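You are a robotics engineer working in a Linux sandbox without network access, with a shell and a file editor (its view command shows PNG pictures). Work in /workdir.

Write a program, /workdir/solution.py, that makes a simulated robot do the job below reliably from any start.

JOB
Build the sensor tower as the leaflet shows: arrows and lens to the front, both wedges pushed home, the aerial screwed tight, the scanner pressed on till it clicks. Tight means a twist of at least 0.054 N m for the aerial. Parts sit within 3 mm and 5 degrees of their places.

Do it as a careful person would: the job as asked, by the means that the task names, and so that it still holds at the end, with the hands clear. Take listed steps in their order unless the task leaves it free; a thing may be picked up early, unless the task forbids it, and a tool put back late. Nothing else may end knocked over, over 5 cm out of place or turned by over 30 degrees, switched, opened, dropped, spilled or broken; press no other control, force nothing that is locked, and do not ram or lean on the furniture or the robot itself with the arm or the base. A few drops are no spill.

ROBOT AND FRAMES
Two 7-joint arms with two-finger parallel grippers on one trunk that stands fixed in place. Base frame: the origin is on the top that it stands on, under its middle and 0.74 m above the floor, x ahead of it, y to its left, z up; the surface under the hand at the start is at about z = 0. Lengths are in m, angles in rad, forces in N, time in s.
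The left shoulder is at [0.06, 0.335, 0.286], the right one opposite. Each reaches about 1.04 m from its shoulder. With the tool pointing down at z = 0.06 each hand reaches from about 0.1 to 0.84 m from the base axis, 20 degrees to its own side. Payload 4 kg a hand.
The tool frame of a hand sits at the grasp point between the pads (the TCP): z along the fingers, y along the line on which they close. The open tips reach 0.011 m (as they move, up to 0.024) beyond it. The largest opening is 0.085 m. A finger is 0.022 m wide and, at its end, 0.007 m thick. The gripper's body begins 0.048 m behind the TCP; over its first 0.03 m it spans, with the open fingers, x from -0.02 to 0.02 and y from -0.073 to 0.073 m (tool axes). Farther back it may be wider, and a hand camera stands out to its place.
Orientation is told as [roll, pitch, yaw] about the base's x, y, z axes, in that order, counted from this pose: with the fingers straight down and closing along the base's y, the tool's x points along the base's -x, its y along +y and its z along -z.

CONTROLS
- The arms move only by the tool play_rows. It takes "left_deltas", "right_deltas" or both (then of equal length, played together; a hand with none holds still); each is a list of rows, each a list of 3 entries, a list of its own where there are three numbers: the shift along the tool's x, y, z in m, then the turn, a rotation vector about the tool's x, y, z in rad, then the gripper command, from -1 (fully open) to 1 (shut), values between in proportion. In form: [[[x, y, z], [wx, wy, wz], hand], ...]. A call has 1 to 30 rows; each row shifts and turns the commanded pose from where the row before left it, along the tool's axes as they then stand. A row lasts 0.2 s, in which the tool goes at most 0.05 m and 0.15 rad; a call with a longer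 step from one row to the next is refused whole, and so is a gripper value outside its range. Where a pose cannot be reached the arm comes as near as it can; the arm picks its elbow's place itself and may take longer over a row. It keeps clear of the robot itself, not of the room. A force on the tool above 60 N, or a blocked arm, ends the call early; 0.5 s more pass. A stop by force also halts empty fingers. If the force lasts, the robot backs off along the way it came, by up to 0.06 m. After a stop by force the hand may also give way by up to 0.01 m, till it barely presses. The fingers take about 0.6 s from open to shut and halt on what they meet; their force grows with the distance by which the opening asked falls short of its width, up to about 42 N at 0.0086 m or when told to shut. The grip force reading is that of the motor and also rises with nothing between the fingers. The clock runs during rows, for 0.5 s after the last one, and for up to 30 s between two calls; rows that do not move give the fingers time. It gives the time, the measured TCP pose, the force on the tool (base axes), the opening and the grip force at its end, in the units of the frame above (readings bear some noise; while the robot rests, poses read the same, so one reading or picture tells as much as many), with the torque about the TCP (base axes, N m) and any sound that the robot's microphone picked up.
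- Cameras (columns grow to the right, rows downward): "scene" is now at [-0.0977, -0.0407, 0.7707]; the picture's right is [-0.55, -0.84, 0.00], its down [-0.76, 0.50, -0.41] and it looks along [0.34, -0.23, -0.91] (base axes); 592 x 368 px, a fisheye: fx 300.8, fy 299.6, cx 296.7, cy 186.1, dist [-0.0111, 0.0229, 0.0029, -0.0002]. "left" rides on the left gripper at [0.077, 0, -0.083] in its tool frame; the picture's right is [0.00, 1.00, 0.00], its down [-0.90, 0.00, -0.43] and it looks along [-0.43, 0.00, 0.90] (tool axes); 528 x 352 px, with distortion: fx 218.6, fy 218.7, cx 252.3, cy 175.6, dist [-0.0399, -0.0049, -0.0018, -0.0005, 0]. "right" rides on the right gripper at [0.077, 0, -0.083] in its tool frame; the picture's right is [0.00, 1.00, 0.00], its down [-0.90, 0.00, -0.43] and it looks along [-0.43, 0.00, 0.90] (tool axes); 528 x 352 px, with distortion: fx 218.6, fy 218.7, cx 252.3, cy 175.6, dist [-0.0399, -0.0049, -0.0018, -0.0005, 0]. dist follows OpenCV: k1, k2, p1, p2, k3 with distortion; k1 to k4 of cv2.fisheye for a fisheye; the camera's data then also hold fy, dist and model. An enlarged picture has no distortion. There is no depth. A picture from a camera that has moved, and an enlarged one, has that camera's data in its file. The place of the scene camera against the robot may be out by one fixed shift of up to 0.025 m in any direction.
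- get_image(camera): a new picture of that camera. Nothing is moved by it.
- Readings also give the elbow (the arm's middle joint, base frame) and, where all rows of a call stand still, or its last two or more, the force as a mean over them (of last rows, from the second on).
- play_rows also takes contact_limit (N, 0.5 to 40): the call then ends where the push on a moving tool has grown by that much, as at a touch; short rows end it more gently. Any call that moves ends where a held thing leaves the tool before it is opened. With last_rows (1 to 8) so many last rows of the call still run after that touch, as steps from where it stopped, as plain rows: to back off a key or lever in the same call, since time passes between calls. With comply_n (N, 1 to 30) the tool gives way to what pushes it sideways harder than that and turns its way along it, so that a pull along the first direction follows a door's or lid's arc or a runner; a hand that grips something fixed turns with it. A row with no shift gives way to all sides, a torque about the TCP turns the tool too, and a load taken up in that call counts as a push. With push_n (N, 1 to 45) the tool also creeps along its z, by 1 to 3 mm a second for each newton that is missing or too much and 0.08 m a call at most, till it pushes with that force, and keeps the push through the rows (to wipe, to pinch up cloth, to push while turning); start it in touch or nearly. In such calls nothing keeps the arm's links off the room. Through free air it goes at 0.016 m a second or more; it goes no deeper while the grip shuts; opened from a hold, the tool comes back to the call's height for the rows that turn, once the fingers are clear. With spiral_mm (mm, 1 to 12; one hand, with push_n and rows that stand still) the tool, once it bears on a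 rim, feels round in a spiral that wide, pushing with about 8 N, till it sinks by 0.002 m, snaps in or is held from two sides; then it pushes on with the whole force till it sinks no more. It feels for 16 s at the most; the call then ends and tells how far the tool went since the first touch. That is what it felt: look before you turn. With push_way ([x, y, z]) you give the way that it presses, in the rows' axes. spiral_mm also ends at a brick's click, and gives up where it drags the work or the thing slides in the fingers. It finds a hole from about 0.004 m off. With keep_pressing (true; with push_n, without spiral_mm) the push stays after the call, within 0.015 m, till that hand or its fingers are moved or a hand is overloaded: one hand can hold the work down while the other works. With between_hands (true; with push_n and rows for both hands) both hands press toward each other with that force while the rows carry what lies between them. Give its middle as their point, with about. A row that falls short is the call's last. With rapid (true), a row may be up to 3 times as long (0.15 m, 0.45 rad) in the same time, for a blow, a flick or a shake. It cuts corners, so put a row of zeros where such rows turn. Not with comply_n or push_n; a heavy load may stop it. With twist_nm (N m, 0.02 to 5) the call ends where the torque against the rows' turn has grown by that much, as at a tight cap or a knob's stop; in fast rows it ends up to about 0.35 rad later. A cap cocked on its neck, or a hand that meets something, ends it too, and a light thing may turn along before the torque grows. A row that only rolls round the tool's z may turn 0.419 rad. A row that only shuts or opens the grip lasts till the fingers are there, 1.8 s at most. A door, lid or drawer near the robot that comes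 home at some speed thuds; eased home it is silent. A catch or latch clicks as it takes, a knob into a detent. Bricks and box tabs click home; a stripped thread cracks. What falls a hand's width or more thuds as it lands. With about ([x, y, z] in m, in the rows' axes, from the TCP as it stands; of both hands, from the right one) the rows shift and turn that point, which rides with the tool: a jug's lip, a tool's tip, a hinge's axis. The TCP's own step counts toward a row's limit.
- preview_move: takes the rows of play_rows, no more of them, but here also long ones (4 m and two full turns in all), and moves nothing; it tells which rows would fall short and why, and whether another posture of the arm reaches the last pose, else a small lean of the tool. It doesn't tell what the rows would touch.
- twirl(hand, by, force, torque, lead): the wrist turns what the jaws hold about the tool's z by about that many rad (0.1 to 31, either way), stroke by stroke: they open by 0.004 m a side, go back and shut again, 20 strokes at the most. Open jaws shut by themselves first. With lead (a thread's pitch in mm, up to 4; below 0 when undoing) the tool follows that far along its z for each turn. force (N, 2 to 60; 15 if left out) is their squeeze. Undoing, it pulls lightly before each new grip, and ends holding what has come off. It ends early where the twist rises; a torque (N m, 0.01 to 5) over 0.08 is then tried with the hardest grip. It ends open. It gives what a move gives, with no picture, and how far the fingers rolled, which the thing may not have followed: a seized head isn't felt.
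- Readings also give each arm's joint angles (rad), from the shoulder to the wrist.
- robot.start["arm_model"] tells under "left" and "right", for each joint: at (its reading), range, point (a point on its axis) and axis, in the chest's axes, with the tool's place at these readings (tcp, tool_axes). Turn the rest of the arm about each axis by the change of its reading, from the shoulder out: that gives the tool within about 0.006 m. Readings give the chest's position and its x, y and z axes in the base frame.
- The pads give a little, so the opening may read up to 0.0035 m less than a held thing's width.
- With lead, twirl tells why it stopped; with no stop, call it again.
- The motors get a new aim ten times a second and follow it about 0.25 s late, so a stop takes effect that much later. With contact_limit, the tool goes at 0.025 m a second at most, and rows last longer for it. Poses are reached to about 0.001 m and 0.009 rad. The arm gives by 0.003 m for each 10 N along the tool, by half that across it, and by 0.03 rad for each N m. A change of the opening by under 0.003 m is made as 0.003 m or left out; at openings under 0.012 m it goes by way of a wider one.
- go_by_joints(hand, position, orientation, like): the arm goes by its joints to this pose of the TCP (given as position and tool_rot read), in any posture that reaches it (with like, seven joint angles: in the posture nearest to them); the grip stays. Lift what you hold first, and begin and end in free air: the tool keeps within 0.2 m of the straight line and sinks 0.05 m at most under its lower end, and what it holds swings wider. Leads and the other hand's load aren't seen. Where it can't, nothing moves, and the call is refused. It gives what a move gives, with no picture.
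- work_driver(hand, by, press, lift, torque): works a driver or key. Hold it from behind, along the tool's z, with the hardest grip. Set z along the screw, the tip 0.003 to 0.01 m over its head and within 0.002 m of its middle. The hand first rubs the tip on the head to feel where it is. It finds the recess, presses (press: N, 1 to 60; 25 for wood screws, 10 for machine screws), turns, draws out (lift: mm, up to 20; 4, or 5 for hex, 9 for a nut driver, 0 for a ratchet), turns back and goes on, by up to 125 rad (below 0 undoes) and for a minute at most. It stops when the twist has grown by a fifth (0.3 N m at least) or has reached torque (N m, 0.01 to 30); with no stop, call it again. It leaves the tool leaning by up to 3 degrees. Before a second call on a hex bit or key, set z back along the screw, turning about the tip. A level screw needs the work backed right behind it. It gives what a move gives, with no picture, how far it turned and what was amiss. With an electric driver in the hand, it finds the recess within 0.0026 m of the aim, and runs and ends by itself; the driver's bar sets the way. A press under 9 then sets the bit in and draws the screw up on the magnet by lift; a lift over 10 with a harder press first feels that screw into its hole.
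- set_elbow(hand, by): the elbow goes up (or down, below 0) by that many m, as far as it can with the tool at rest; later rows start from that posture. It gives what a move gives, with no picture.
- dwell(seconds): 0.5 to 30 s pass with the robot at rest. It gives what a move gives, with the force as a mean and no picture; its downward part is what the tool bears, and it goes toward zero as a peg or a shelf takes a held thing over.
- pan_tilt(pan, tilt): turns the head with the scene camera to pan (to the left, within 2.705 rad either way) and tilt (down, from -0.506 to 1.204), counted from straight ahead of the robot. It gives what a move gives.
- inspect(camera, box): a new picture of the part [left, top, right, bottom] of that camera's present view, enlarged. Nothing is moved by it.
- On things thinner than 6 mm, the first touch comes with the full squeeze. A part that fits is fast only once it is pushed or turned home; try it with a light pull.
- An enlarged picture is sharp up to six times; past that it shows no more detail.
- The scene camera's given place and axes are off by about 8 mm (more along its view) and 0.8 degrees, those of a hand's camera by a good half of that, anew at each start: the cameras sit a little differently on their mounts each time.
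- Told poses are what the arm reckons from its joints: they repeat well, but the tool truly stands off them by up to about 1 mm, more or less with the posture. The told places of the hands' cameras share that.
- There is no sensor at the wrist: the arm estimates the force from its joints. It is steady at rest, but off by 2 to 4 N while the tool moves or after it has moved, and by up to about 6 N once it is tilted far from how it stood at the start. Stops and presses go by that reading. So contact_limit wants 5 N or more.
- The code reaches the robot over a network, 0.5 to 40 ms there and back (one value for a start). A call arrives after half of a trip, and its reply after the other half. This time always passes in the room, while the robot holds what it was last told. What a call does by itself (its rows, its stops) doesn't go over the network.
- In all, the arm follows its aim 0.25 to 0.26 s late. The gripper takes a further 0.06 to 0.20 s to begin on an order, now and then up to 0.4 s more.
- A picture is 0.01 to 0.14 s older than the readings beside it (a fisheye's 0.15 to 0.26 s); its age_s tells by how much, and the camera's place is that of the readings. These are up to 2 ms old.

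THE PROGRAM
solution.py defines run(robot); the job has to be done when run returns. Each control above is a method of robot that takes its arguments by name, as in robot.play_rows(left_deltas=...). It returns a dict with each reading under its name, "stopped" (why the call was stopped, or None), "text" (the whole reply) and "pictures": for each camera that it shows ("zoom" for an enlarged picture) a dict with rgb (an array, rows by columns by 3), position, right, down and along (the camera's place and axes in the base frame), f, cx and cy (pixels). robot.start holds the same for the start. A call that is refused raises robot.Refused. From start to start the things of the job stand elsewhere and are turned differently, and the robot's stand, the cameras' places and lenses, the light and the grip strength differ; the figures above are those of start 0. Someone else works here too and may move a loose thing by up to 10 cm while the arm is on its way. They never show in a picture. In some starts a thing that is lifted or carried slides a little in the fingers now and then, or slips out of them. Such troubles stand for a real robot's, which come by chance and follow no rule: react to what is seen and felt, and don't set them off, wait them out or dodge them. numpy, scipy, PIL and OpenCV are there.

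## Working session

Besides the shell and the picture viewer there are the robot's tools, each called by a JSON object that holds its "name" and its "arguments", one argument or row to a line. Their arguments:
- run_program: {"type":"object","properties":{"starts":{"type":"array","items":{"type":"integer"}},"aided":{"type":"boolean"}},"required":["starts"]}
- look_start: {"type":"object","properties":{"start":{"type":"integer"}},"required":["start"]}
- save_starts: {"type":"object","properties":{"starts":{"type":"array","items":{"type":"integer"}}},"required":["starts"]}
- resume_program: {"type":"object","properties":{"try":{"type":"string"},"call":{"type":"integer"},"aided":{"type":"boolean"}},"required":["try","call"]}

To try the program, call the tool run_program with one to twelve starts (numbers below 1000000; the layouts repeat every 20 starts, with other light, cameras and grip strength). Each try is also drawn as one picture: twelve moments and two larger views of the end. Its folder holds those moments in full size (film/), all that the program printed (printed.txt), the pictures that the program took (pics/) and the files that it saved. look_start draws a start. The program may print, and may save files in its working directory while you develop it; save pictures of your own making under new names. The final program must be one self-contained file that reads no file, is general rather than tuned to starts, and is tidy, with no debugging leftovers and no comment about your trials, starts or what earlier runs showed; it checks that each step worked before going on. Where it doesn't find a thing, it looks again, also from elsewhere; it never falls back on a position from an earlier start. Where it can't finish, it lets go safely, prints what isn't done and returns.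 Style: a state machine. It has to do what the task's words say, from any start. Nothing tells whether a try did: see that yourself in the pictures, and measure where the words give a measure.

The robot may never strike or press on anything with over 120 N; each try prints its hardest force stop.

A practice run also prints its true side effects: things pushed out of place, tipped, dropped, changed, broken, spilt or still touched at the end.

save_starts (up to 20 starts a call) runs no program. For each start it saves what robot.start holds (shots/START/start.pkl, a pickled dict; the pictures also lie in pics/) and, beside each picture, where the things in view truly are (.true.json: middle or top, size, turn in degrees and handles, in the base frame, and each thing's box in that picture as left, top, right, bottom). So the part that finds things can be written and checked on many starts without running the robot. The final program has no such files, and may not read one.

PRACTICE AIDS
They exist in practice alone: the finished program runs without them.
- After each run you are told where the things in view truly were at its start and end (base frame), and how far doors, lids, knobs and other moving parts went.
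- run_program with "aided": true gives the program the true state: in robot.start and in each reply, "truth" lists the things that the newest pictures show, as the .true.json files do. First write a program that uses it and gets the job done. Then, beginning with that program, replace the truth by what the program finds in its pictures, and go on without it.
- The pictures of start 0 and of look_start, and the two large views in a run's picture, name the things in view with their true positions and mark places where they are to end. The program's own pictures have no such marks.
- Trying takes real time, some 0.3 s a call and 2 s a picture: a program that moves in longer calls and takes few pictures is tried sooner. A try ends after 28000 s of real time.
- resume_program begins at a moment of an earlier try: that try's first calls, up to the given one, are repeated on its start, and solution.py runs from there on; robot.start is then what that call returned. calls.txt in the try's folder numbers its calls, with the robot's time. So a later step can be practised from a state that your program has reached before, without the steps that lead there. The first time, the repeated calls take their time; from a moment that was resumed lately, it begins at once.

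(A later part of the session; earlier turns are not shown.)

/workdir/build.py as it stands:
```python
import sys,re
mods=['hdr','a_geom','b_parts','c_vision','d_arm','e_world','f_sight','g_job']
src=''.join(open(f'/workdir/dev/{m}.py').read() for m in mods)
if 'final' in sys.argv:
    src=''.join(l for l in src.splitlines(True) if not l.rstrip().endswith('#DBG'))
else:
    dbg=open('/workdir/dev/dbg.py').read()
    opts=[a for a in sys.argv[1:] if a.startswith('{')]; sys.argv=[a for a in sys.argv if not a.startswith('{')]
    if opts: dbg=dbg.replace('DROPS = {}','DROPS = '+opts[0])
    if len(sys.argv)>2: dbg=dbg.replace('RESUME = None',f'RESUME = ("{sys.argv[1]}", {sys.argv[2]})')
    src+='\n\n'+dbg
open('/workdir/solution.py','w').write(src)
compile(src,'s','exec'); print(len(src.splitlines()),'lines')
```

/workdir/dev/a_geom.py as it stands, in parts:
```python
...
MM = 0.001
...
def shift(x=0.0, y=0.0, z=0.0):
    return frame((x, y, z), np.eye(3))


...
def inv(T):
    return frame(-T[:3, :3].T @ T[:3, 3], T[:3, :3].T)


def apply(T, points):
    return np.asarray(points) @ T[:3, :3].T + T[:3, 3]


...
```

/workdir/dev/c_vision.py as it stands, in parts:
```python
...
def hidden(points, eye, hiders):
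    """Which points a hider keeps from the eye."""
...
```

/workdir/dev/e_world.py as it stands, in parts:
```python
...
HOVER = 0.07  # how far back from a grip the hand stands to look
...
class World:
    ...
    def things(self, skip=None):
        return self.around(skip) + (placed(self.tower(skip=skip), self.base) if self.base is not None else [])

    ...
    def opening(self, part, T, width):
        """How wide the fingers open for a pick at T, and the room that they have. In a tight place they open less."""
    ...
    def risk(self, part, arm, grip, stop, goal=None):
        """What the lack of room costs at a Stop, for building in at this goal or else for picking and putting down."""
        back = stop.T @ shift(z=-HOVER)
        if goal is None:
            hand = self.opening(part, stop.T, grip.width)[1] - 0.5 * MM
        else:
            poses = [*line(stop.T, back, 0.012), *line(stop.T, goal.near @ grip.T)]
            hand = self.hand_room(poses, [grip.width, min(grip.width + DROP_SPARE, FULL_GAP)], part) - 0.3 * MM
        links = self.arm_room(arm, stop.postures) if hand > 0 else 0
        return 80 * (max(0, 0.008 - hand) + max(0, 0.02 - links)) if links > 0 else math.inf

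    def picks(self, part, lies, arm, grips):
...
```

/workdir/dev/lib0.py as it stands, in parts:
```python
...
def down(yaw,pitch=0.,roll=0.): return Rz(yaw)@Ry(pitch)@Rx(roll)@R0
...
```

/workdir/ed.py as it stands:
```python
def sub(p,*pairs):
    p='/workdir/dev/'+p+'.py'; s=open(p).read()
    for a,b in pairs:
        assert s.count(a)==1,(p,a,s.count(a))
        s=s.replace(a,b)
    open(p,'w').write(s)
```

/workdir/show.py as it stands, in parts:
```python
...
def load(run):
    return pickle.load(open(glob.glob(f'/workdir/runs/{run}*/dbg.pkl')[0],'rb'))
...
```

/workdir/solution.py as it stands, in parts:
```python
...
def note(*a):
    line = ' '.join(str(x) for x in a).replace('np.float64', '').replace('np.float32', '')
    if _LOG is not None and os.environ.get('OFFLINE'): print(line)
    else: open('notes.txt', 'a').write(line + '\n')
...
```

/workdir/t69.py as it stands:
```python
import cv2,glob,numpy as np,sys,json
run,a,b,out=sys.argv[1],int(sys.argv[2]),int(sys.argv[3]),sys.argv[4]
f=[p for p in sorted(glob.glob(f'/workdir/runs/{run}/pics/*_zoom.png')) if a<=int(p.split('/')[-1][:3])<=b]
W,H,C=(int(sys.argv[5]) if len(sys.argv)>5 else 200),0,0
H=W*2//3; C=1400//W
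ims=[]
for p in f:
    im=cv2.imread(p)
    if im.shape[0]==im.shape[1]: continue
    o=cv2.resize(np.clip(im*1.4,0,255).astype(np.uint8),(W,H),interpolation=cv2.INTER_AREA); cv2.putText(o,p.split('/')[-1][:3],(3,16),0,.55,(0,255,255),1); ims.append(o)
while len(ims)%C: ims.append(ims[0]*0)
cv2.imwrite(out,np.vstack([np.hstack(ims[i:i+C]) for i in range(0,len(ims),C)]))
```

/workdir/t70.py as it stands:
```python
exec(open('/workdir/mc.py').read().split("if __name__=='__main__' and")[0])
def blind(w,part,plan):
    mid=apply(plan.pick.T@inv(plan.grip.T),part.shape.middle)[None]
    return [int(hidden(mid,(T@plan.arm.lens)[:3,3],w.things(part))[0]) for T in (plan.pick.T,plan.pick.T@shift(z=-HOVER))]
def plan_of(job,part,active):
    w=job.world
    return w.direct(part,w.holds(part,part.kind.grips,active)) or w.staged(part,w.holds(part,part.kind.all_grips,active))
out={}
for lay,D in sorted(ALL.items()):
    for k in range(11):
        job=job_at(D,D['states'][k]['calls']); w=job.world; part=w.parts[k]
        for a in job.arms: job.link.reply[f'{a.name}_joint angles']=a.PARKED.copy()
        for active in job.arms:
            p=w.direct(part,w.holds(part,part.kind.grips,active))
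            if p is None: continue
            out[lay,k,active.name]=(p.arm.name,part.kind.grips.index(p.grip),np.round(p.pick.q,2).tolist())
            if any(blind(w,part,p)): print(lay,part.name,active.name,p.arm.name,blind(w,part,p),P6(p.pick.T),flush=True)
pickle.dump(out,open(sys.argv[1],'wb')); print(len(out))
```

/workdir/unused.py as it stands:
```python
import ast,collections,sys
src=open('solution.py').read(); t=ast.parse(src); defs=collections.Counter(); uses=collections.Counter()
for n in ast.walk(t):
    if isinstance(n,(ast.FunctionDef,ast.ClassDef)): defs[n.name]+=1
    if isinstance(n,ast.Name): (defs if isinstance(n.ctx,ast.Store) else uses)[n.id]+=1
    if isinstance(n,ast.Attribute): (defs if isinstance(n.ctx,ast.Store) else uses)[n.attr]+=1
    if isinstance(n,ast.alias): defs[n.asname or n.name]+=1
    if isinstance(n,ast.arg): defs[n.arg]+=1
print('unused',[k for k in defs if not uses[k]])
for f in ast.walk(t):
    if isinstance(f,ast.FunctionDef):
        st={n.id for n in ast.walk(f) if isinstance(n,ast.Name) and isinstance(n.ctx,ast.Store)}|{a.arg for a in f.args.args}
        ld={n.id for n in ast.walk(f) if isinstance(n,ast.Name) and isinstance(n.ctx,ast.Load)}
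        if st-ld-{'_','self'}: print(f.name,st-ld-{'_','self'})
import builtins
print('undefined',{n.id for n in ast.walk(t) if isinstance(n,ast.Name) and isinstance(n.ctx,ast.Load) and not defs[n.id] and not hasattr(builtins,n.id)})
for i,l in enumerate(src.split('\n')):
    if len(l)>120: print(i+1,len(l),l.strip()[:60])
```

```bash
cd /workdir && cat > /tmp/e.py <<'EOF'
exec(open('ed.py').read())
sub('e_world', ('''        """What the lack of room costs at a Stop, for building in at this goal or else for picking and putting down."""
        back = stop.T @ shift(z=-HOVER)
        if goal is None:
            hand = self.opening(part, stop.T, grip.width)[1] - 0.5 * MM
''', '''        """What a lack of room or sight costs at a Stop: for building in at a goal, or else for picking and laying."""
        back, blind = stop.T @ shift(z=-HOVER), 0
        if goal is None:
            hand = self.opening(part, stop.T, grip.width)[1] - 0.5 * MM
            middle = apply(stop.T @ inv(grip.T), [part.shape.middle])
            blind = sum(hidden(middle, (T @ arm.lens)[:3, 3], self.things(part))[0] for T in (stop.T, back))
'''), ('''        return 80 * (max(0, 0.008 - hand) + max(0, 0.02 - links)) if links > 0 else math.inf
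''', '''        return 80 * (max(0, 0.008 - hand) + max(0, 0.02 - links)) + 2 * blind if links > 0 else math.inf
'''))
EOF
python /tmp/e.py && python build.py && awk 'length>120' dev/e_world.py; (python t70.py /tmp/plans_b.pkl && python - <<'EOF'
import pickle
a,b=(pickle.load(open(f'/tmp/plans_{x}.pkl','rb')) for x in 'ab')
print(a.keys()==b.keys())
for k in a:
    if a[k]!=b[k]: print(k,a[k],b[k])
EOF
) > o1.txt 2>&1 & timeout 400 python mc.py 5000 40 > o2.txt 2>&1; wait; cat o1.txt; awk -F'|' '{print $2}' o2.txt | tr '\n' ';'
```

```text
2419 lines
432
True
(11, 10, 'left') ('left', 7, [1.46, 0.45, 0.0, 2.43, 0.0, 0.26, 0.63]) ('left', 7, [1.46, 0.45, 0.0, 2.43, 0.0, 0.26, 0.37])
(13, 10, 'left') ('left', 0, [1.54, 0.45, 0.0, 2.46, -0.0, 0.24, 0.03]) ('left', 0, [1.54, 0.45, 0.0, 2.46, -0.0, 0.24, -2.33])
(18, 0, 'left') ('left', 8, [1.21, 0.56, 0.0, 2.35, -0.75, 0.31, 2.31]) ('left', 2, [1.21, 0.56, 0.0, 2.35, -0.75, 0.31, -0.83])
 staged 19; staged 22; staged 34; staged 32; staged 23; staged 11; staged 14; staged 10; direct 0; staged 17; staged 39; staged 15; staged 13; staged 10; staged 6; staged 51; staged 21; staged 21; staged 30;
```

```bash
cd /workdir && cat > /tmp/e.py <<'EOF'
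exec(open('ed.py').read())
sub('e_world', ('''            middle = apply(stop.T @ inv(grip.T), [part.shape.middle])
            blind = sum(hidden(middle, (T @ arm.lens)[:3, 3], self.things(part))[0] for T in (stop.T, back))
''', '''            core = apply(stop.T @ inv(grip.T), (part.shape.corners + part.shape.middle) / 2)
            blind = sum(hidden(core, (T @ arm.lens)[:3, 3], self.things(part)).mean() for T in (stop.T, back))
'''))
EOF
python /tmp/e.py && python build.py && awk 'length>120' dev/e_world.py; python t70.py /tmp/plans_b.pkl && python - <<'EOF'
import pickle
a,b=(pickle.load(open(f'/tmp/plans_{x}.pkl','rb')) for x in 'ab')
print(a.keys()==b.keys())
for k in a:
    if a[k]!=b[k]: print(k,a[k],b[k])
EOF
```

```text
2419 lines
432
True
(11, 10, 'left') ('left', 7, [1.46, 0.45, 0.0, 2.43, 0.0, 0.26, 0.63]) ('left', 7, [1.46, 0.45, 0.0, 2.43, 0.0, 0.26, -0.15])
(13, 10, 'left') ('left', 0, [1.54, 0.45, 0.0, 2.46, -0.0, 0.24, 0.03]) ('left', 0, [1.54, 0.45, 0.0, 2.46, -0.0, 0.24, -2.33])
(18, 0, 'left') ('left', 8, [1.21, 0.56, 0.0, 2.35, -0.75, 0.31, 2.31]) ('left', 2, [1.21, 0.56, 0.0, 2.35, -0.75, 0.31, -0.83])
```

```bash
cd /workdir && python build.py final && python unused.py; awk 'length>120' solution.py; grep -c "DBG\|note(\|trace_\|pickle\|open(" solution.py; diff bak/solution_050.py solution.py; cp solution.py bak/solution_053.py; cp -r dev bak/dev_0225; md5sum solution.py
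```

```text
2237 lines
unused ['__init__', '_']
undefined {'trouble'}
0
1215,1216c1215,1216
<         """What the lack of room costs at a Stop, for building in at this goal or else for picking and putting down."""
<         back = stop.T @ shift(z=-HOVER)
---
>         """What a lack of room or sight costs at a Stop: for building in at a goal, or else for picking and laying."""
>         back, blind = stop.T @ shift(z=-HOVER), 0
1218a1219,1220
>             core = apply(stop.T @ inv(grip.T), (part.shape.corners + part.shape.middle) / 2)
>             blind = sum(hidden(core, (T @ arm.lens)[:3, 3], self.things(part)).mean() for T in (stop.T, back))
1223c1225
<         return 80 * (max(0, 0.008 - hand) + max(0, 0.02 - links)) if links > 0 else math.inf
---
>         return 80 * (max(0, 0.008 - hand) + max(0, 0.02 - links)) + 2 * blind if links > 0 else math.inf
e7e76a9783e4965d1237c59a92bfe5ae  solution.py
```

{"name": "run_program", "arguments": {
  "starts": [411,413,418,431,438,400,401,402,403,404,405,406]
}}

```text
start 411: the program ran to its end; ended at 807 s after 404 calls; force stops 0; side effects: none; picture: runs/053_start411/film.png
truly, at the start (base frame, m): tower base middle [0.297, 0.022, 0.011], turned 0.0 degrees; gyro module middle [0.06, -0.128, 0.011], turned -153.0 degrees; tabbed side wall middle [0.312, 0.278, 0.07], turned -90.0 degrees; tabbed side wall middle [0.362, 0.278, 0.07], turned -90.0 degrees; notched front panel middle [0.212, 0.277, 0.047], turned -90.0 degrees; windowed rear panel middle [0.262, 0.277, 0.047], turned -90.0 degrees; camera middle [0.141, -0.029, 0.015], turned -141.0 degrees; roof plate middle [0.302, -0.22, 0.012], turned -100.0 degrees; wedge middle [0.147, -0.333, 0.013], turned -98.0 degrees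; wedge middle [0.429, -0.26, 0.013], turned -80.0 degrees; laser scanner middle [0.09, 0.069, 0.024], turned -85.0 degrees; aerial middle [0.338, 0.186, 0.055], turned -90.0 degrees; leaflet middle [0.528, -0.005, 0.133], turned -89.0 degrees; panel holder middle [0.288, 0.262, 0.017], turned -90.0 degrees
truly, at the end (base frame, m): tower base middle [0.297, 0.022, 0.011], turned 0.0 degrees; tabbed side wall middle [0.342, 0.022, 0.063], turned -91.0 degrees; tabbed side wall middle [0.252, 0.022, 0.063], turned -90.0 degrees; notched front panel middle [0.297, -0.023, 0.052], turned 180.0 degrees; windowed rear panel middle [0.298, 0.067, 0.052], turned 180.0 degrees; camera middle [0.297, -0.029, 0.071], turned 0.0 degrees; roof plate middle [0.297, 0.022, 0.099], turned 0.0 degrees; wedge middle [0.345, 0.023, 0.112], turned 0.0 degrees; wedge middle [0.25, 0.022, 0.112], turned -180.0 degrees; laser scanner middle [0.297, 0.022, 0.123], turned -70.0 degrees; aerial middle [0.353, 0.068, 0.145], turned -89.0 degrees
The tower is built.

start 413: the program ran to its end; ended at 761 s after 395 calls; force stops 0; side effects: none; picture: runs/053_start413/film.png
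truly, at the start (base frame, m): tower base middle [0.351, 0.006, 0.011], turned 1.0 degrees; gyro module middle [0.189, 0.098, 0.011], turned 1.0 degrees; tabbed side wall middle [0.376, 0.275, 0.07], turned -87.0 degrees; tabbed side wall middle [0.426, 0.278, 0.07], turned -87.0 degrees; notched front panel middle [0.277, 0.27, 0.047], turned -87.0 degrees; windowed rear panel middle [0.327, 0.273, 0.047], turned -87.0 degrees; camera middle [0.201, 0.006, 0.015], turned 172.0 degrees; roof plate middle [0.313, -0.207, 0.012], turned -68.0 degrees; wedge middle [0.414, -0.368, 0.013], turned -117.0 degrees; wedge middle [0.329, -0.398, 0.013], turned -79.0 degrees; laser scanner middle [0.069, 0.072, 0.024], turned 180.0 degrees; aerial middle [0.406, 0.184, 0.055], turned -87.0 degrees; leaflet middle [0.582, -0.019, 0.133], turned -91.0 degrees; panel holder middle [0.352, 0.259, 0.017], turned -87.0 degrees
truly, at the end (base frame, m): tower base middle [0.35, 0.006, 0.011], turned 1.0 degrees; gyro module middle [0.349, 0.006, 0.028], turned 1.0 degrees; tabbed side wall middle [0.395, 0.007, 0.063], turned -89.0 degrees; tabbed side wall middle [0.305, 0.005, 0.063], turned -89.0 degrees; notched front panel middle [0.35, -0.039, 0.052], turned -179.0 degrees; windowed rear panel middle [0.349, 0.051, 0.052], turned -179.0 degrees; camera middle [0.351, -0.045, 0.071], turned 1.0 degrees; roof plate middle [0.35, 0.005, 0.099], turned 1.0 degrees; wedge middle [0.302, 0.005, 0.112], turned -179.0 degrees; wedge middle [0.398, 0.006, 0.112], turned 1.0 degrees; laser scanner middle [0.35, 0.005, 0.123], turned 121.0 degrees; aerial middle [0.406, 0.052, 0.145], turned -118.0 degrees
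The tower is built.

start 418: the program ran to its end; ended at 1039 s after 532 calls; force stops 0; side effects: none; picture: runs/053_start418/film.png
truly, at the start (base frame, m): tower base middle [0.29, 0.075, 0.011], turned -87.0 degrees; gyro module middle [0.1, 0.031, 0.011], turned -160.0 degrees; tabbed side wall middle [0.371, 0.371, 0.07], turned -92.0 degrees; tabbed side wall middle [0.421, 0.37, 0.07], turned -92.0 degrees; notched front panel middle [0.271, 0.375, 0.047], turned -92.0 degrees; windowed rear panel middle [0.321, 0.373, 0.047], turned -92.0 degrees; camera middle [0.185, -0.134, 0.015], turned -154.0 degrees; roof plate middle [0.375, -0.12, 0.012], turned -90.0 degrees; wedge middle [0.437, -0.245, 0.013], turned -95.0 degrees; wedge middle [0.244, -0.224, 0.013], turned -86.0 degrees; laser scanner middle [0.184, 0.279, 0.024], turned -63.0 degrees; aerial middle [0.393, 0.279, 0.055], turned -92.0 degrees; leaflet middle [0.568, 0.087, 0.133], turned -92.0 degrees; panel holder middle [0.346, 0.357, 0.017], turned -92.0 degrees
truly, at the end (base frame, m): tower base middle [0.29, 0.075, 0.011], turned -86.0 degrees; tabbed side wall middle [0.293, 0.03, 0.063], turned -176.0 degrees; tabbed side wall middle [0.286, 0.12, 0.063], turned -176.0 degrees; notched front panel middle [0.245, 0.072, 0.052], turned -86.0 degrees; windowed rear panel middle [0.335, 0.078, 0.052], turned -86.0 degrees; camera middle [0.238, 0.071, 0.071], turned -87.0 degrees; roof plate middle [0.289, 0.075, 0.099], turned -86.0 degrees; wedge middle [0.286, 0.122, 0.112], turned 95.0 degrees; wedge middle [0.293, 0.027, 0.112], turned -86.0 degrees; laser scanner middle [0.289, 0.075, 0.123], turned -121.0 degrees; aerial middle [0.339,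 0.022, 0.145], turned -159.0 degrees
carry: the arm was stopped: stopped (right hand): the held thing left the tool; the commanded pose is now the measured one
grasp: the scanner isn't between the fingers
The tower is built.

start 431: the program ran to its end; ended at 809 s after 404 calls; force stops 0; side effects: none; picture: runs/053_start431/film.png
truly, at the start (base frame, m): tower base middle [0.297, 0.022, 0.011], turned 0.0 degrees; gyro module middle [0.06, -0.128, 0.011], turned -153.0 degrees; tabbed side wall middle [0.312, 0.278, 0.07], turned -90.0 degrees; tabbed side wall middle [0.362, 0.278, 0.07], turned -90.0 degrees; notched front panel middle [0.212, 0.277, 0.047], turned -90.0 degrees; windowed rear panel middle [0.262, 0.277, 0.047], turned -90.0 degrees; camera middle [0.141, -0.029, 0.015], turned -141.0 degrees; roof plate middle [0.302, -0.22, 0.012], turned -100.0 degrees; wedge middle [0.147, -0.333, 0.013], turned -98.0 degrees; wedge middle [0.429, -0.26, 0.013], turned -80.0 degrees; laser scanner middle [0.09, 0.069, 0.024], turned -85.0 degrees; aerial middle [0.338, 0.186, 0.055], turned -90.0 degrees; leaflet middle [0.528, -0.004, 0.133], turned -89.0 degrees; panel holder middle [0.288, 0.263, 0.017], turned -90.0 degrees
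truly, at the end (base frame, m): tower base middle [0.297, 0.024, 0.011], turned 0.0 degrees; tabbed side wall middle [0.342, 0.023, 0.063], turned -90.0 degrees; tabbed side wall middle [0.252, 0.024, 0.063], turned -90.0 degrees; notched front panel middle [0.297, -0.021, 0.052], turned 180.0 degrees; windowed rear panel middle [0.297, 0.069, 0.052], turned 180.0 degrees; camera middle [0.296, -0.027, 0.071], turned 0.0 degrees; roof plate middle [0.297, 0.024, 0.099], turned 0.0 degrees; wedge middle [0.345, 0.023, 0.112], turned 0.0 degrees; wedge middle [0.249, 0.024, 0.112], turned 180.0 degrees; laser scanner middle [0.297, 0.024, 0.123], turned -55.0 degrees; aerial middle [0.353, 0.07, 0.145], turned -90.0 degrees
The tower is built.

start 438: the program ran to its end; ended at 740 s after 388 calls; force stops 0; side effects: none; picture: runs/053_start438/film.png
truly, at the start (base frame, m): tower base middle [0.29, 0.075, 0.011], turned -87.0 degrees; gyro module middle [0.1, 0.031, 0.011], turned -160.0 degrees; tabbed side wall middle [0.371, 0.371, 0.07], turned -92.0 degrees; tabbed side wall middle [0.421, 0.37, 0.07], turned -92.0 degrees; notched front panel middle [0.271, 0.375, 0.047], turned -92.0 degrees; windowed rear panel middle [0.321, 0.373, 0.047], turned -92.0 degrees; camera middle [0.185, -0.134, 0.015], turned -154.0 degrees; roof plate middle [0.375, -0.12, 0.012], turned -90.0 degrees; wedge middle [0.437, -0.245, 0.013], turned -95.0 degrees; wedge middle [0.244, -0.224, 0.013], turned -86.0 degrees; laser scanner middle [0.184, 0.279, 0.024], turned -63.0 degrees; aerial middle [0.393, 0.279, 0.055], turned -92.0 degrees; leaflet middle [0.568, 0.087, 0.133], turned -92.0 degrees; panel holder middle [0.346, 0.357,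 0.017], turned -92.0 degrees
truly, at the end (base frame, m): tower base middle [0.29, 0.077, 0.011], turned -86.0 degrees; tabbed side wall middle [0.293, 0.032, 0.063], turned -176.0 degrees; tabbed side wall middle [0.287, 0.122, 0.063], turned -176.0 degrees; notched front panel middle [0.245, 0.075, 0.052], turned -86.0 degrees; windowed rear panel middle [0.335, 0.08, 0.052], turned -86.0 degrees; camera middle [0.24, 0.075, 0.071], turned -86.0 degrees; roof plate middle [0.29, 0.077, 0.099], turned -86.0 degrees; wedge middle [0.286, 0.125, 0.112], turned 94.0 degrees; wedge middle [0.293, 0.029, 0.112], turned -86.0 degrees; laser scanner middle [0.29, 0.077, 0.123], turned -58.0 degrees; aerial middle [0.339, 0.024, 0.145], turned -162.0 degrees
The tower is built.

start 400: the program ran to its end; ended at 803 s after 405 calls; force stops 0; side effects: none; picture: runs/053_start400/film.png
truly, at the start (base frame, m): tower base middle [0.229, -0.056, 0.011], turned -177.0 degrees; gyro module middle [0.167, -0.197, 0.011], turned 52.0 degrees; tabbed side wall middle [0.375, 0.195, 0.07], turned -90.0 degrees; tabbed side wall middle [0.425, 0.195, 0.07], turned -90.0 degrees; notched front panel middle [0.275, 0.195, 0.047], turned -90.0 degrees; windowed rear panel middle [0.325, 0.195, 0.047], turned -90.0 degrees; camera middle [0.406, -0.02, 0.015], turned -122.0 degrees; roof plate middle [0.405, -0.272, 0.012], turned -88.0 degrees; wedge middle [0.294, -0.314, 0.013], turned -118.0 degrees; wedge middle [0.328, -0.436, 0.013], turned -97.0 degrees; laser scanner middle [0.189, 0.128, 0.024], turned -82.0 degrees; aerial middle [0.4, 0.103, 0.055], turned -90.0 degrees; panel holder middle [0.35, 0.18, 0.017], turned -90.0 degrees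; leaflet middle [0.584, -0.055, 0.133], turned -90.0 degrees
truly, at the end (base frame, m): tower base middle [0.229, -0.056, 0.011], turned -175.0 degrees; gyro module middle [0.229, -0.055, 0.028], turned -175.0 degrees; tabbed side wall middle [0.184, -0.06, 0.063], turned -85.0 degrees; tabbed side wall middle [0.273, -0.051, 0.063], turned -84.0 degrees; notched front panel middle [0.224, -0.011, 0.052], turned -175.0 degrees; windowed rear panel middle [0.233, -0.1, 0.052], turned -175.0 degrees; camera middle [0.224, -0.005, 0.071], turned -175.0 degrees; roof plate middle [0.228, -0.055, 0.099], turned -174.0 degrees; wedge middle [0.277, -0.05, 0.112], turned 6.0 degrees; wedge middle [0.181, -0.06, 0.112], turned -174.0 degrees; laser scanner middle [0.228, -0.055, 0.123], turned -113.0 degrees; aerial middle [0.177, -0.106, 0.145], turned -34.0 degrees
The tower is built.

start 401: the program ran to its end; ended at 879 s after 424 calls; force stops 0; side effects: none; picture: runs/053_start401/film.png
truly, at the start (base frame, m): tower base middle [0.251, 0.091, 0.011], turned -102.0 degrees; gyro module middle [0.0, 0.116, 0.011], turned 135.0 degrees; tabbed side wall middle [0.269, 0.354, 0.07], turned -94.0 degrees; tabbed side wall middle [0.319, 0.351, 0.07], turned -94.0 degrees; notched front panel middle [0.169, 0.361, 0.047], turned -94.0 degrees; windowed rear panel middle [0.219, 0.358, 0.047], turned -94.0 degrees; camera middle [0.087, -0.083, 0.015], turned 111.0 degrees; roof plate middle [0.253, -0.118, 0.012], turned -91.0 degrees; wedge middle [0.217, -0.293, 0.013], turned -88.0 degrees; wedge middle [0.346, -0.202, 0.013], turned -80.0 degrees; laser scanner middle [0.082, 0.103, 0.024], turned -77.0 degrees; aerial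 middle [0.287, 0.261, 0.055], turned -94.0 degrees; leaflet middle [0.478, 0.017, 0.133], turned -92.0 degrees; panel holder middle [0.243, 0.341, 0.017], turned -94.0 degrees
truly, at the end (base frame, m): tower base middle [0.251, 0.092, 0.011], turned -102.0 degrees; tabbed side wall middle [0.241, 0.048, 0.063], turned 168.0 degrees; tabbed side wall middle [0.26, 0.136, 0.063], turned 168.0 degrees; notched front panel middle [0.207, 0.102, 0.052], turned 77.0 degrees; windowed rear panel middle [0.295, 0.083, 0.052], turned -102.0 degrees; camera middle [0.201, 0.104, 0.071], turned -102.0 degrees; roof plate middle [0.251, 0.092, 0.099], turned -102.0 degrees; wedge middle [0.24, 0.045, 0.112], turned -102.0 degrees; wedge middle [0.261, 0.14, 0.112], turned 78.0 degrees; laser scanner middle [0.251, 0.092, 0.123], turned -91.0 degrees; aerial middle [0.284, 0.028, 0.145], turned -145.0 degrees
The tower is built.

start 402: the program ran to its end; ended at 899 s after 470 calls; force stops 0; side effects: none; picture: runs/053_start402/film.png
truly, at the start (base frame, m): tower base middle [0.31, -0.067, 0.011], turned -86.0 degrees; gyro module middle [0.097, -0.195, 0.011], turned -145.0 degrees; tabbed side wall middle [0.367, 0.205, 0.07], turned -93.0 degrees; tabbed side wall middle [0.417, 0.202, 0.07], turned -93.0 degrees; notched front panel middle [0.267, 0.209, 0.047], turned -93.0 degrees; windowed rear panel middle [0.317, 0.207, 0.047], turned -93.0 degrees; camera middle [0.179, -0.134, 0.015], turned -66.0 degrees; roof plate middle [0.35, -0.278, 0.012], turned -95.0 degrees; wedge middle [0.219, -0.282, 0.013], turned -124.0 degrees; wedge middle [0.333, -0.449, 0.013], turned -100.0 degrees; laser scanner middle [0.106,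 0.017, 0.024], turned -103.0 degrees; aerial middle [0.387, 0.112, 0.055], turned -93.0 degrees; leaflet middle [0.572, -0.132, 0.133], turned -88.0 degrees; panel holder middle [0.341, 0.191, 0.017], turned -93.0 degrees
truly, at the end (base frame, m): tower base middle [0.31, -0.067, 0.011], turned -86.0 degrees; tabbed side wall middle [0.313, -0.112, 0.063], turned -176.0 degrees; tabbed side wall middle [0.307, -0.022, 0.063], turned -176.0 degrees; notched front panel middle [0.265, -0.069, 0.052], turned -86.0 degrees; windowed rear panel middle [0.355, -0.063, 0.052], turned -86.0 degrees; camera middle [0.26, -0.07, 0.071], turned -86.0 degrees; roof plate middle [0.31, -0.067, 0.099], turned -86.0 degrees; wedge middle [0.306, -0.019, 0.112], turned 94.0 degrees; wedge middle [0.313, -0.114, 0.112], turned -85.0 degrees; laser scanner middle [0.31, -0.067, 0.123], turned -69.0 degrees; aerial middle [0.36, -0.119, 0.145], turned -84.0 degrees
carry: the aerial isn't in the fingers
The tower is built.

start 403: the program ran to its end; ended at 839 s after 429 calls; force stops 0; side effects: none; picture: runs/053_start403/film.png
truly, at the start (base frame, m): tower base middle [0.276, 0.034, 0.011], turned -94.0 degrees; gyro module middle [0.081, 0.046, 0.011], turned 120.0 degrees; tabbed side wall middle [0.38, 0.325, 0.07], turned -87.0 degrees; tabbed side wall middle [0.429, 0.327, 0.07], turned -87.0 degrees; notched front panel middle [0.28, 0.32, 0.047], turned -87.0 degrees; windowed rear panel middle [0.33, 0.322, 0.047], turned -87.0 degrees; camera middle [0.079, -0.098, 0.015], turned 135.0 degrees; roof plate middle [0.371, -0.173, 0.012], turned -99.0 degrees; wedge middle [0.322, -0.317, 0.013], turned -118.0 degrees; wedge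 middle [0.261, -0.246, 0.013], turned -95.0 degrees; laser scanner middle [0.191, 0.2, 0.024], turned -101.0 degrees; aerial middle [0.409, 0.234, 0.055], turned -87.0 degrees; leaflet middle [0.572, -0.027, 0.133], turned -92.0 degrees; panel holder middle [0.355, 0.309, 0.017], turned -87.0 degrees
truly, at the end (base frame, m): tower base middle [0.274, 0.034, 0.011], turned -94.0 degrees; tabbed side wall middle [0.271, -0.011, 0.063], turned 176.0 degrees; tabbed side wall middle [0.277, 0.079, 0.063], turned 176.0 degrees; notched front panel middle [0.229, 0.037, 0.052], turned -94.0 degrees; windowed rear panel middle [0.319, 0.031, 0.052], turned -94.0 degrees; camera middle [0.223, 0.037, 0.071], turned -94.0 degrees; roof plate middle [0.274, 0.034, 0.099], turned -94.0 degrees; wedge middle [0.278, 0.081, 0.112], turned 86.0 degrees; wedge middle [0.271, -0.014, 0.112], turned -94.0 degrees; laser scanner middle [0.274, 0.034, 0.123], turned -134.0 degrees; aerial middle [0.317, -0.025, 0.145], turned -152.0 degrees
The tower is built.

start 404: the program ran to its end; ended at 735 s after 382 calls; force stops 0; side effects: none; picture: runs/053_start404/film.png
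truly, at the start (base frame, m): tower base middle [0.29, -0.009, 0.011], turned -89.0 degrees; gyro module middle [0.131, -0.133, 0.011], turned -97.0 degrees; tabbed side wall middle [0.382, 0.219, 0.07], turned -93.0 degrees; tabbed side wall middle [0.432, 0.216, 0.07], turned -93.0 degrees; notched front panel middle [0.282, 0.223, 0.047], turned -93.0 degrees; windowed rear panel middle [0.332, 0.221, 0.047], turned -93.0 degrees; camera middle [0.056, -0.113, 0.015], turned 13.0 degrees; roof plate middle [0.356, -0.217, 0.012], turned -80.0 degrees; wedge middle [0.267, -0.348, 0.013], turned -79.0 degrees; wedge middle [0.248, -0.235, 0.013], turned -100.0 degrees; laser scanner middle [0.106, 0.004, 0.024], turned -85.0 degrees; aerial middle [0.403, 0.126, 0.055], turned -93.0 degrees; leaflet middle [0.584, -0.005, 0.133], turned -90.0 degrees; panel holder middle [0.357, 0.205, 0.017], turned -93.0 degrees
truly, at the end (base frame, m): tower base middle [0.29, -0.008, 0.011], turned -89.0 degrees; tabbed side wall middle [0.291, -0.052, 0.063], turned -179.0 degrees; tabbed side wall middle [0.288, 0.038, 0.063], turned -179.0 degrees; notched front panel middle [0.245, -0.008, 0.052], turned -89.0 degrees; windowed rear panel middle [0.335, -0.006, 0.052], turned -89.0 degrees; camera middle [0.239, -0.008, 0.071], turned -89.0 degrees; roof plate middle [0.29, -0.007, 0.099], turned -88.0 degrees; wedge middle [0.291, -0.055, 0.112], turned -88.0 degrees; wedge middle [0.288, 0.04, 0.112], turned 92.0 degrees; laser scanner middle [0.29, -0.007, 0.123], turned -82.0 degrees; aerial middle [0.338, -0.062, 0.145], turned -88.0 degrees
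The tower is built.

start 405: the program ran to its end; ended at 767 s after 387 calls; force stops 0; side effects: none; picture: runs/053_start405/film.png
truly, at the start (base frame, m): tower base middle [0.368, 0.085, 0.011], turned -80.0 degrees; gyro module middle [0.178, -0.062, 0.011], turned 19.0 degrees; tabbed side wall middle [0.308, 0.393, 0.07], turned -83.0 degrees; tabbed side wall middle [0.357, 0.399, 0.07], turned -83.0 degrees; notched front panel middle [0.208, 0.38, 0.047], turned -83.0 degrees; windowed rear panel middle [0.258, 0.387, 0.047], turned -83.0 degrees; camera middle [0.169, 0.043, 0.015], turned -140.0 degrees; roof plate middle [0.371, -0.127, 0.012], turned -84.0 degrees; wedge middle [0.238, -0.235, 0.013], turned -88.0 degrees; wedge middle [0.485, -0.197, 0.013], turned -65.0 degrees; laser scanner middle [0.2, 0.211, 0.024], turned -80.0 degrees; aerial middle [0.344, 0.305, 0.055], turned -83.0 degrees; leaflet middle [0.584, 0.095, 0.133], turned -90.0 degrees; panel holder middle [0.285, 0.375, 0.017], turned -83.0 degrees
truly, at the end (base frame, m): tower base middle [0.368, 0.085, 0.011], turned -80.0 degrees; tabbed side wall middle [0.376, 0.041, 0.063], turned -170.0 degrees; tabbed side wall middle [0.36, 0.129, 0.063], turned -170.0 degrees; notched front panel middle [0.324, 0.077, 0.052], turned -80.0 degrees; windowed rear panel middle [0.412, 0.093, 0.052], turned -80.0 degrees; camera middle [0.317, 0.076, 0.071], turned -80.0 degrees; roof plate middle [0.368, 0.085, 0.099], turned -80.0 degrees; wedge middle [0.377, 0.038, 0.112], turned -80.0 degrees; wedge middle [0.359, 0.132, 0.112], turned 100.0 degrees; laser scanner middle [0.368, 0.085, 0.123], turned -118.0 degrees; aerial middle [0.423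, 0.038, 0.145], turned -138.0 degrees
The tower is built.

start 406: the program ran to its end; ended at 769 s after 386 calls; force stops 0; side effects: none; picture: runs/053_start406/film.png
truly, at the start (base frame, m): tower base middle [0.316, -0.083, 0.011], turned 178.0 degrees; gyro module middle [0.151, -0.241, 0.011], turned 132.0 degrees; tabbed side wall middle [0.345, 0.246, 0.07], turned -79.0 degrees; tabbed side wall middle [0.394, 0.255, 0.07], turned -79.0 degrees; notched front panel middle [0.247, 0.226, 0.047], turned -79.0 degrees; windowed rear panel middle [0.296, 0.236, 0.047], turned -79.0 degrees; camera middle [0.174, -0.08, 0.015], turned 80.0 degrees; roof plate middle [0.358, -0.274, 0.012], turned -97.0 degrees; wedge middle [0.247, -0.387, 0.013], turned -64.0 degrees; wedge middle [0.418, -0.43, 0.013], turned -93.0 degrees; laser scanner middle [0.153, 0.076, 0.024], turned -88.0 degrees; aerial middle [0.388, 0.16, 0.055], turned -79.0 degrees; leaflet middle [0.572, -0.048, 0.133], turned -89.0 degrees; panel holder middle [0.324, 0.226, 0.017], turned -79.0 degrees
truly, at the end (base frame, m): tower base middle [0.317, -0.082, 0.011], turned 178.0 degrees; tabbed side wall middle [0.272, -0.081, 0.063], turned -92.0 degrees; tabbed side wall middle [0.362, -0.084, 0.063], turned -92.0 degrees; notched front panel middle [0.319, -0.038, 0.052], turned 178.0 degrees; windowed rear panel middle [0.315, -0.128, 0.052], turned 178.0 degrees; camera middle [0.319, -0.032, 0.071], turned 177.0 degrees; roof plate middle [0.317, -0.083, 0.099], turned 178.0 degrees; wedge middle [0.365, -0.084, 0.112], turned -2.0 degrees; wedge middle [0.269, -0.081, 0.112], turned 178.0 degrees; laser scanner middle [0.317, -0.083, 0.123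], turned -143.0 degrees; aerial middle [0.26, -0.127, 0.145], turned -31.0 degrees
The tower is built.
```

```bash
cd /workdir && python audit.py 053 "{411:(0.297,0.022,0),413:(0.35,0.006,1),418:(0.29,0.075,-86),431:(0.297,0.024,0),438:(0.29,0.077,-86),400:(0.229,-0.056,-175),401:(0.251,0.092,-102),402:(0.31,-0.067,-86),403:(0.274,0.034,-94),404:(0.29,-0.008,-89),405:(0.368,0.085,-80),406:(0.317,-0.082,178)}"; python t69.py 053_start418 455 580 m2.png 175; python t69.py 053_start402 345 490 /tmp/m3.png 175; python -c "
import cv2,numpy as np
cv2.imwrite('m2.png',np.vstack([cv2.imread('m2.png'),np.full((12,1400,3),255,np.uint8),cv2.imread('/tmp/m3.png')]))"
```

```text
(no output)
```

View /workdir/m.png

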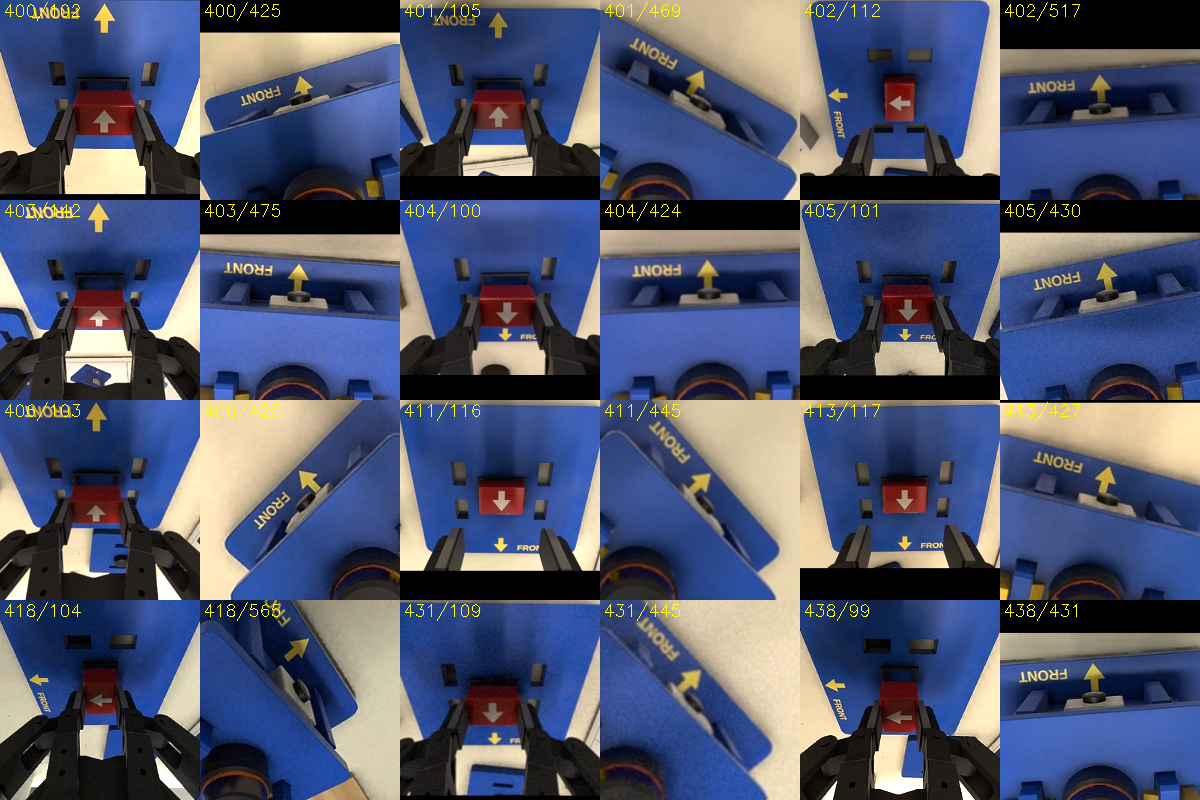

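View /workdir/m2.png

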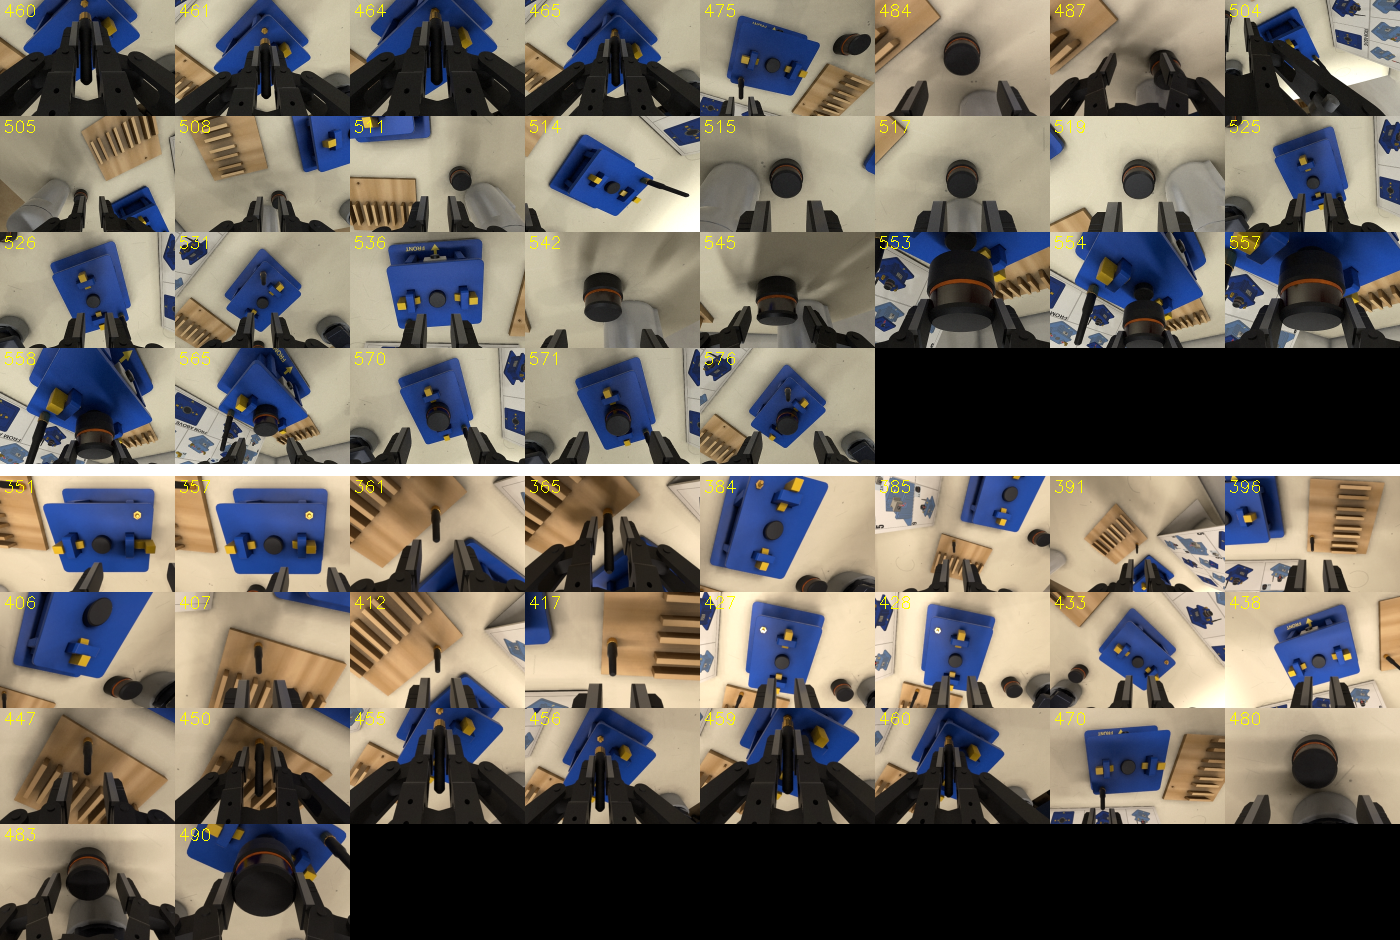

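```bash
cd /workdir && md5sum solution.py bak/solution_053.py && wc -l solution.py && python -c "import ast;ast.parse(open('solution.py').read());print('parses')" && grep -nE "open\(|imwrite|pickle|np\.load|truth" solution.py | head; cat audit.py | head -60; ls
```

```text
e7e76a9783e4965d1237c59a92bfe5ae  solution.py
e7e76a9783e4965d1237c59a92bfe5ae  bak/solution_053.py
2237 solution.py
parses
# usage: audit.py RUNPREFIX  -> for every try of that run: the last picture that shows the gyro in the tower, and the last one that faces the lens
import sys,glob,json,numpy as np,cv2,re
ims=[]
for d in sorted(glob.glob(f'/workdir/runs/{sys.argv[1]}_start*')):
    n=int(d.split('start')[-1]); x,y,yaw=eval(sys.argv[2])[n]; yaw=np.radians(yaw)
    R=np.array([[np.cos(yaw),-np.sin(yaw),0],[np.sin(yaw),np.cos(yaw),0],[0,0,1]])
    g=np.array([x,y,0.038]); c=np.array([x,y,0])+R@[0,-0.066,0.068]; front=R@[0,-1,0]
    G=C=None; bestc=-9
    for j in sorted(glob.glob(d+'/pics/*_zoom.json')):
        m=json.load(open(j)); A=np.array([m['right'],m['down'],m['along']]); e=np.array(m['position'])
        im=cv2.imread(j[:-4]+'png'); k=int(j.split('/')[-1][:3])
        def crop(p,half):
            l=A@(p-e)
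            if l[2]<.05 or l[2]>.45: return None
            u,v=m['cx']+m['f']*l[0]/l[2],m['cy']+m['f']*l[1]/l[2]; h=m['f']*half/l[2]
            if not(20<u<im.shape[1]-20 and 20<v<im.shape[0]-20): return None
            s=100/h; M=np.float32([[s,0,100-s*u],[0,s,100-s*v]]); o=cv2.warpAffine(im,M,(200,200)); return o
        o=crop(g,.1)
        if o is not None:
            q=o[85:115,85:115].astype(float); red=((q[...,2]>1.7*q[...,1])&(q[...,2]>50)).mean()
            if red>.25 and G is None and (o.sum(2)>0).mean()>.7: G=(k,o)
        o=crop(c,.07)
        sc=front@(e-c)/np.linalg.norm(e-c)
        if o is not None and k>(G[0]+150 if G else 999):
            if sc>bestc: bestc=sc; C=(k,o)
    row=[]
    for t in (G,C):
        o=np.zeros((200,200,3),np.uint8) if t is None else np.clip(t[1]*1.5,0,255).astype(np.uint8)
        cv2.putText(o,f'{n}/{t[0] if t else 0}',(3,16),0,.55,(0,255,255),1); row.append(o)
    ims.append(np.hstack(row))
while len(ims)%3: ims.append(ims[0]*0)
cv2.imwrite('/workdir/m.png',np.vstack([np.hstack(ims[i:i+3]) for i in range(0,len(ims),3)]))
audit.py
bak
build.py
bx.py
cal0.pkl
cases.txt
dev
e.py
ed.py
m.png
m2.png
mc.py
mc_a.txt
mc_b.txt
mc_states.pkl
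mont.py
nv.py
o1.txt
o2.txt
off.py
pics
runs
sheet.py
shots
show.py
solution.py
start0
t1.py
t10.py
t11.py
t12.py
t13.py
t2.py
t20.py
t21.py
t22.py
t23.py
t24.py
t25.py
t26.py
t27.py
t28.py
t3.py
t30.py
t31.py
t32.py
t33.py
t34.py
t35.py
t36.py
t37.py
t38.py
t39.py
t4.py
t40.py
t41.py
t42.py
t43.py
t44.py
t45.py
t46.py
t47.py
t48.py
t49.py
t5.py
t50.py
t51.py
t52.py
t53.py
t6.py
t60.py
t61.py
t62.py
t63.py
t64.py
t65.py
t66.py
t67.py
t68.py
t69.py
t7.py
t70.py
t8.py
t9.py
tab.py
th.py
tv.py
unused.py
```

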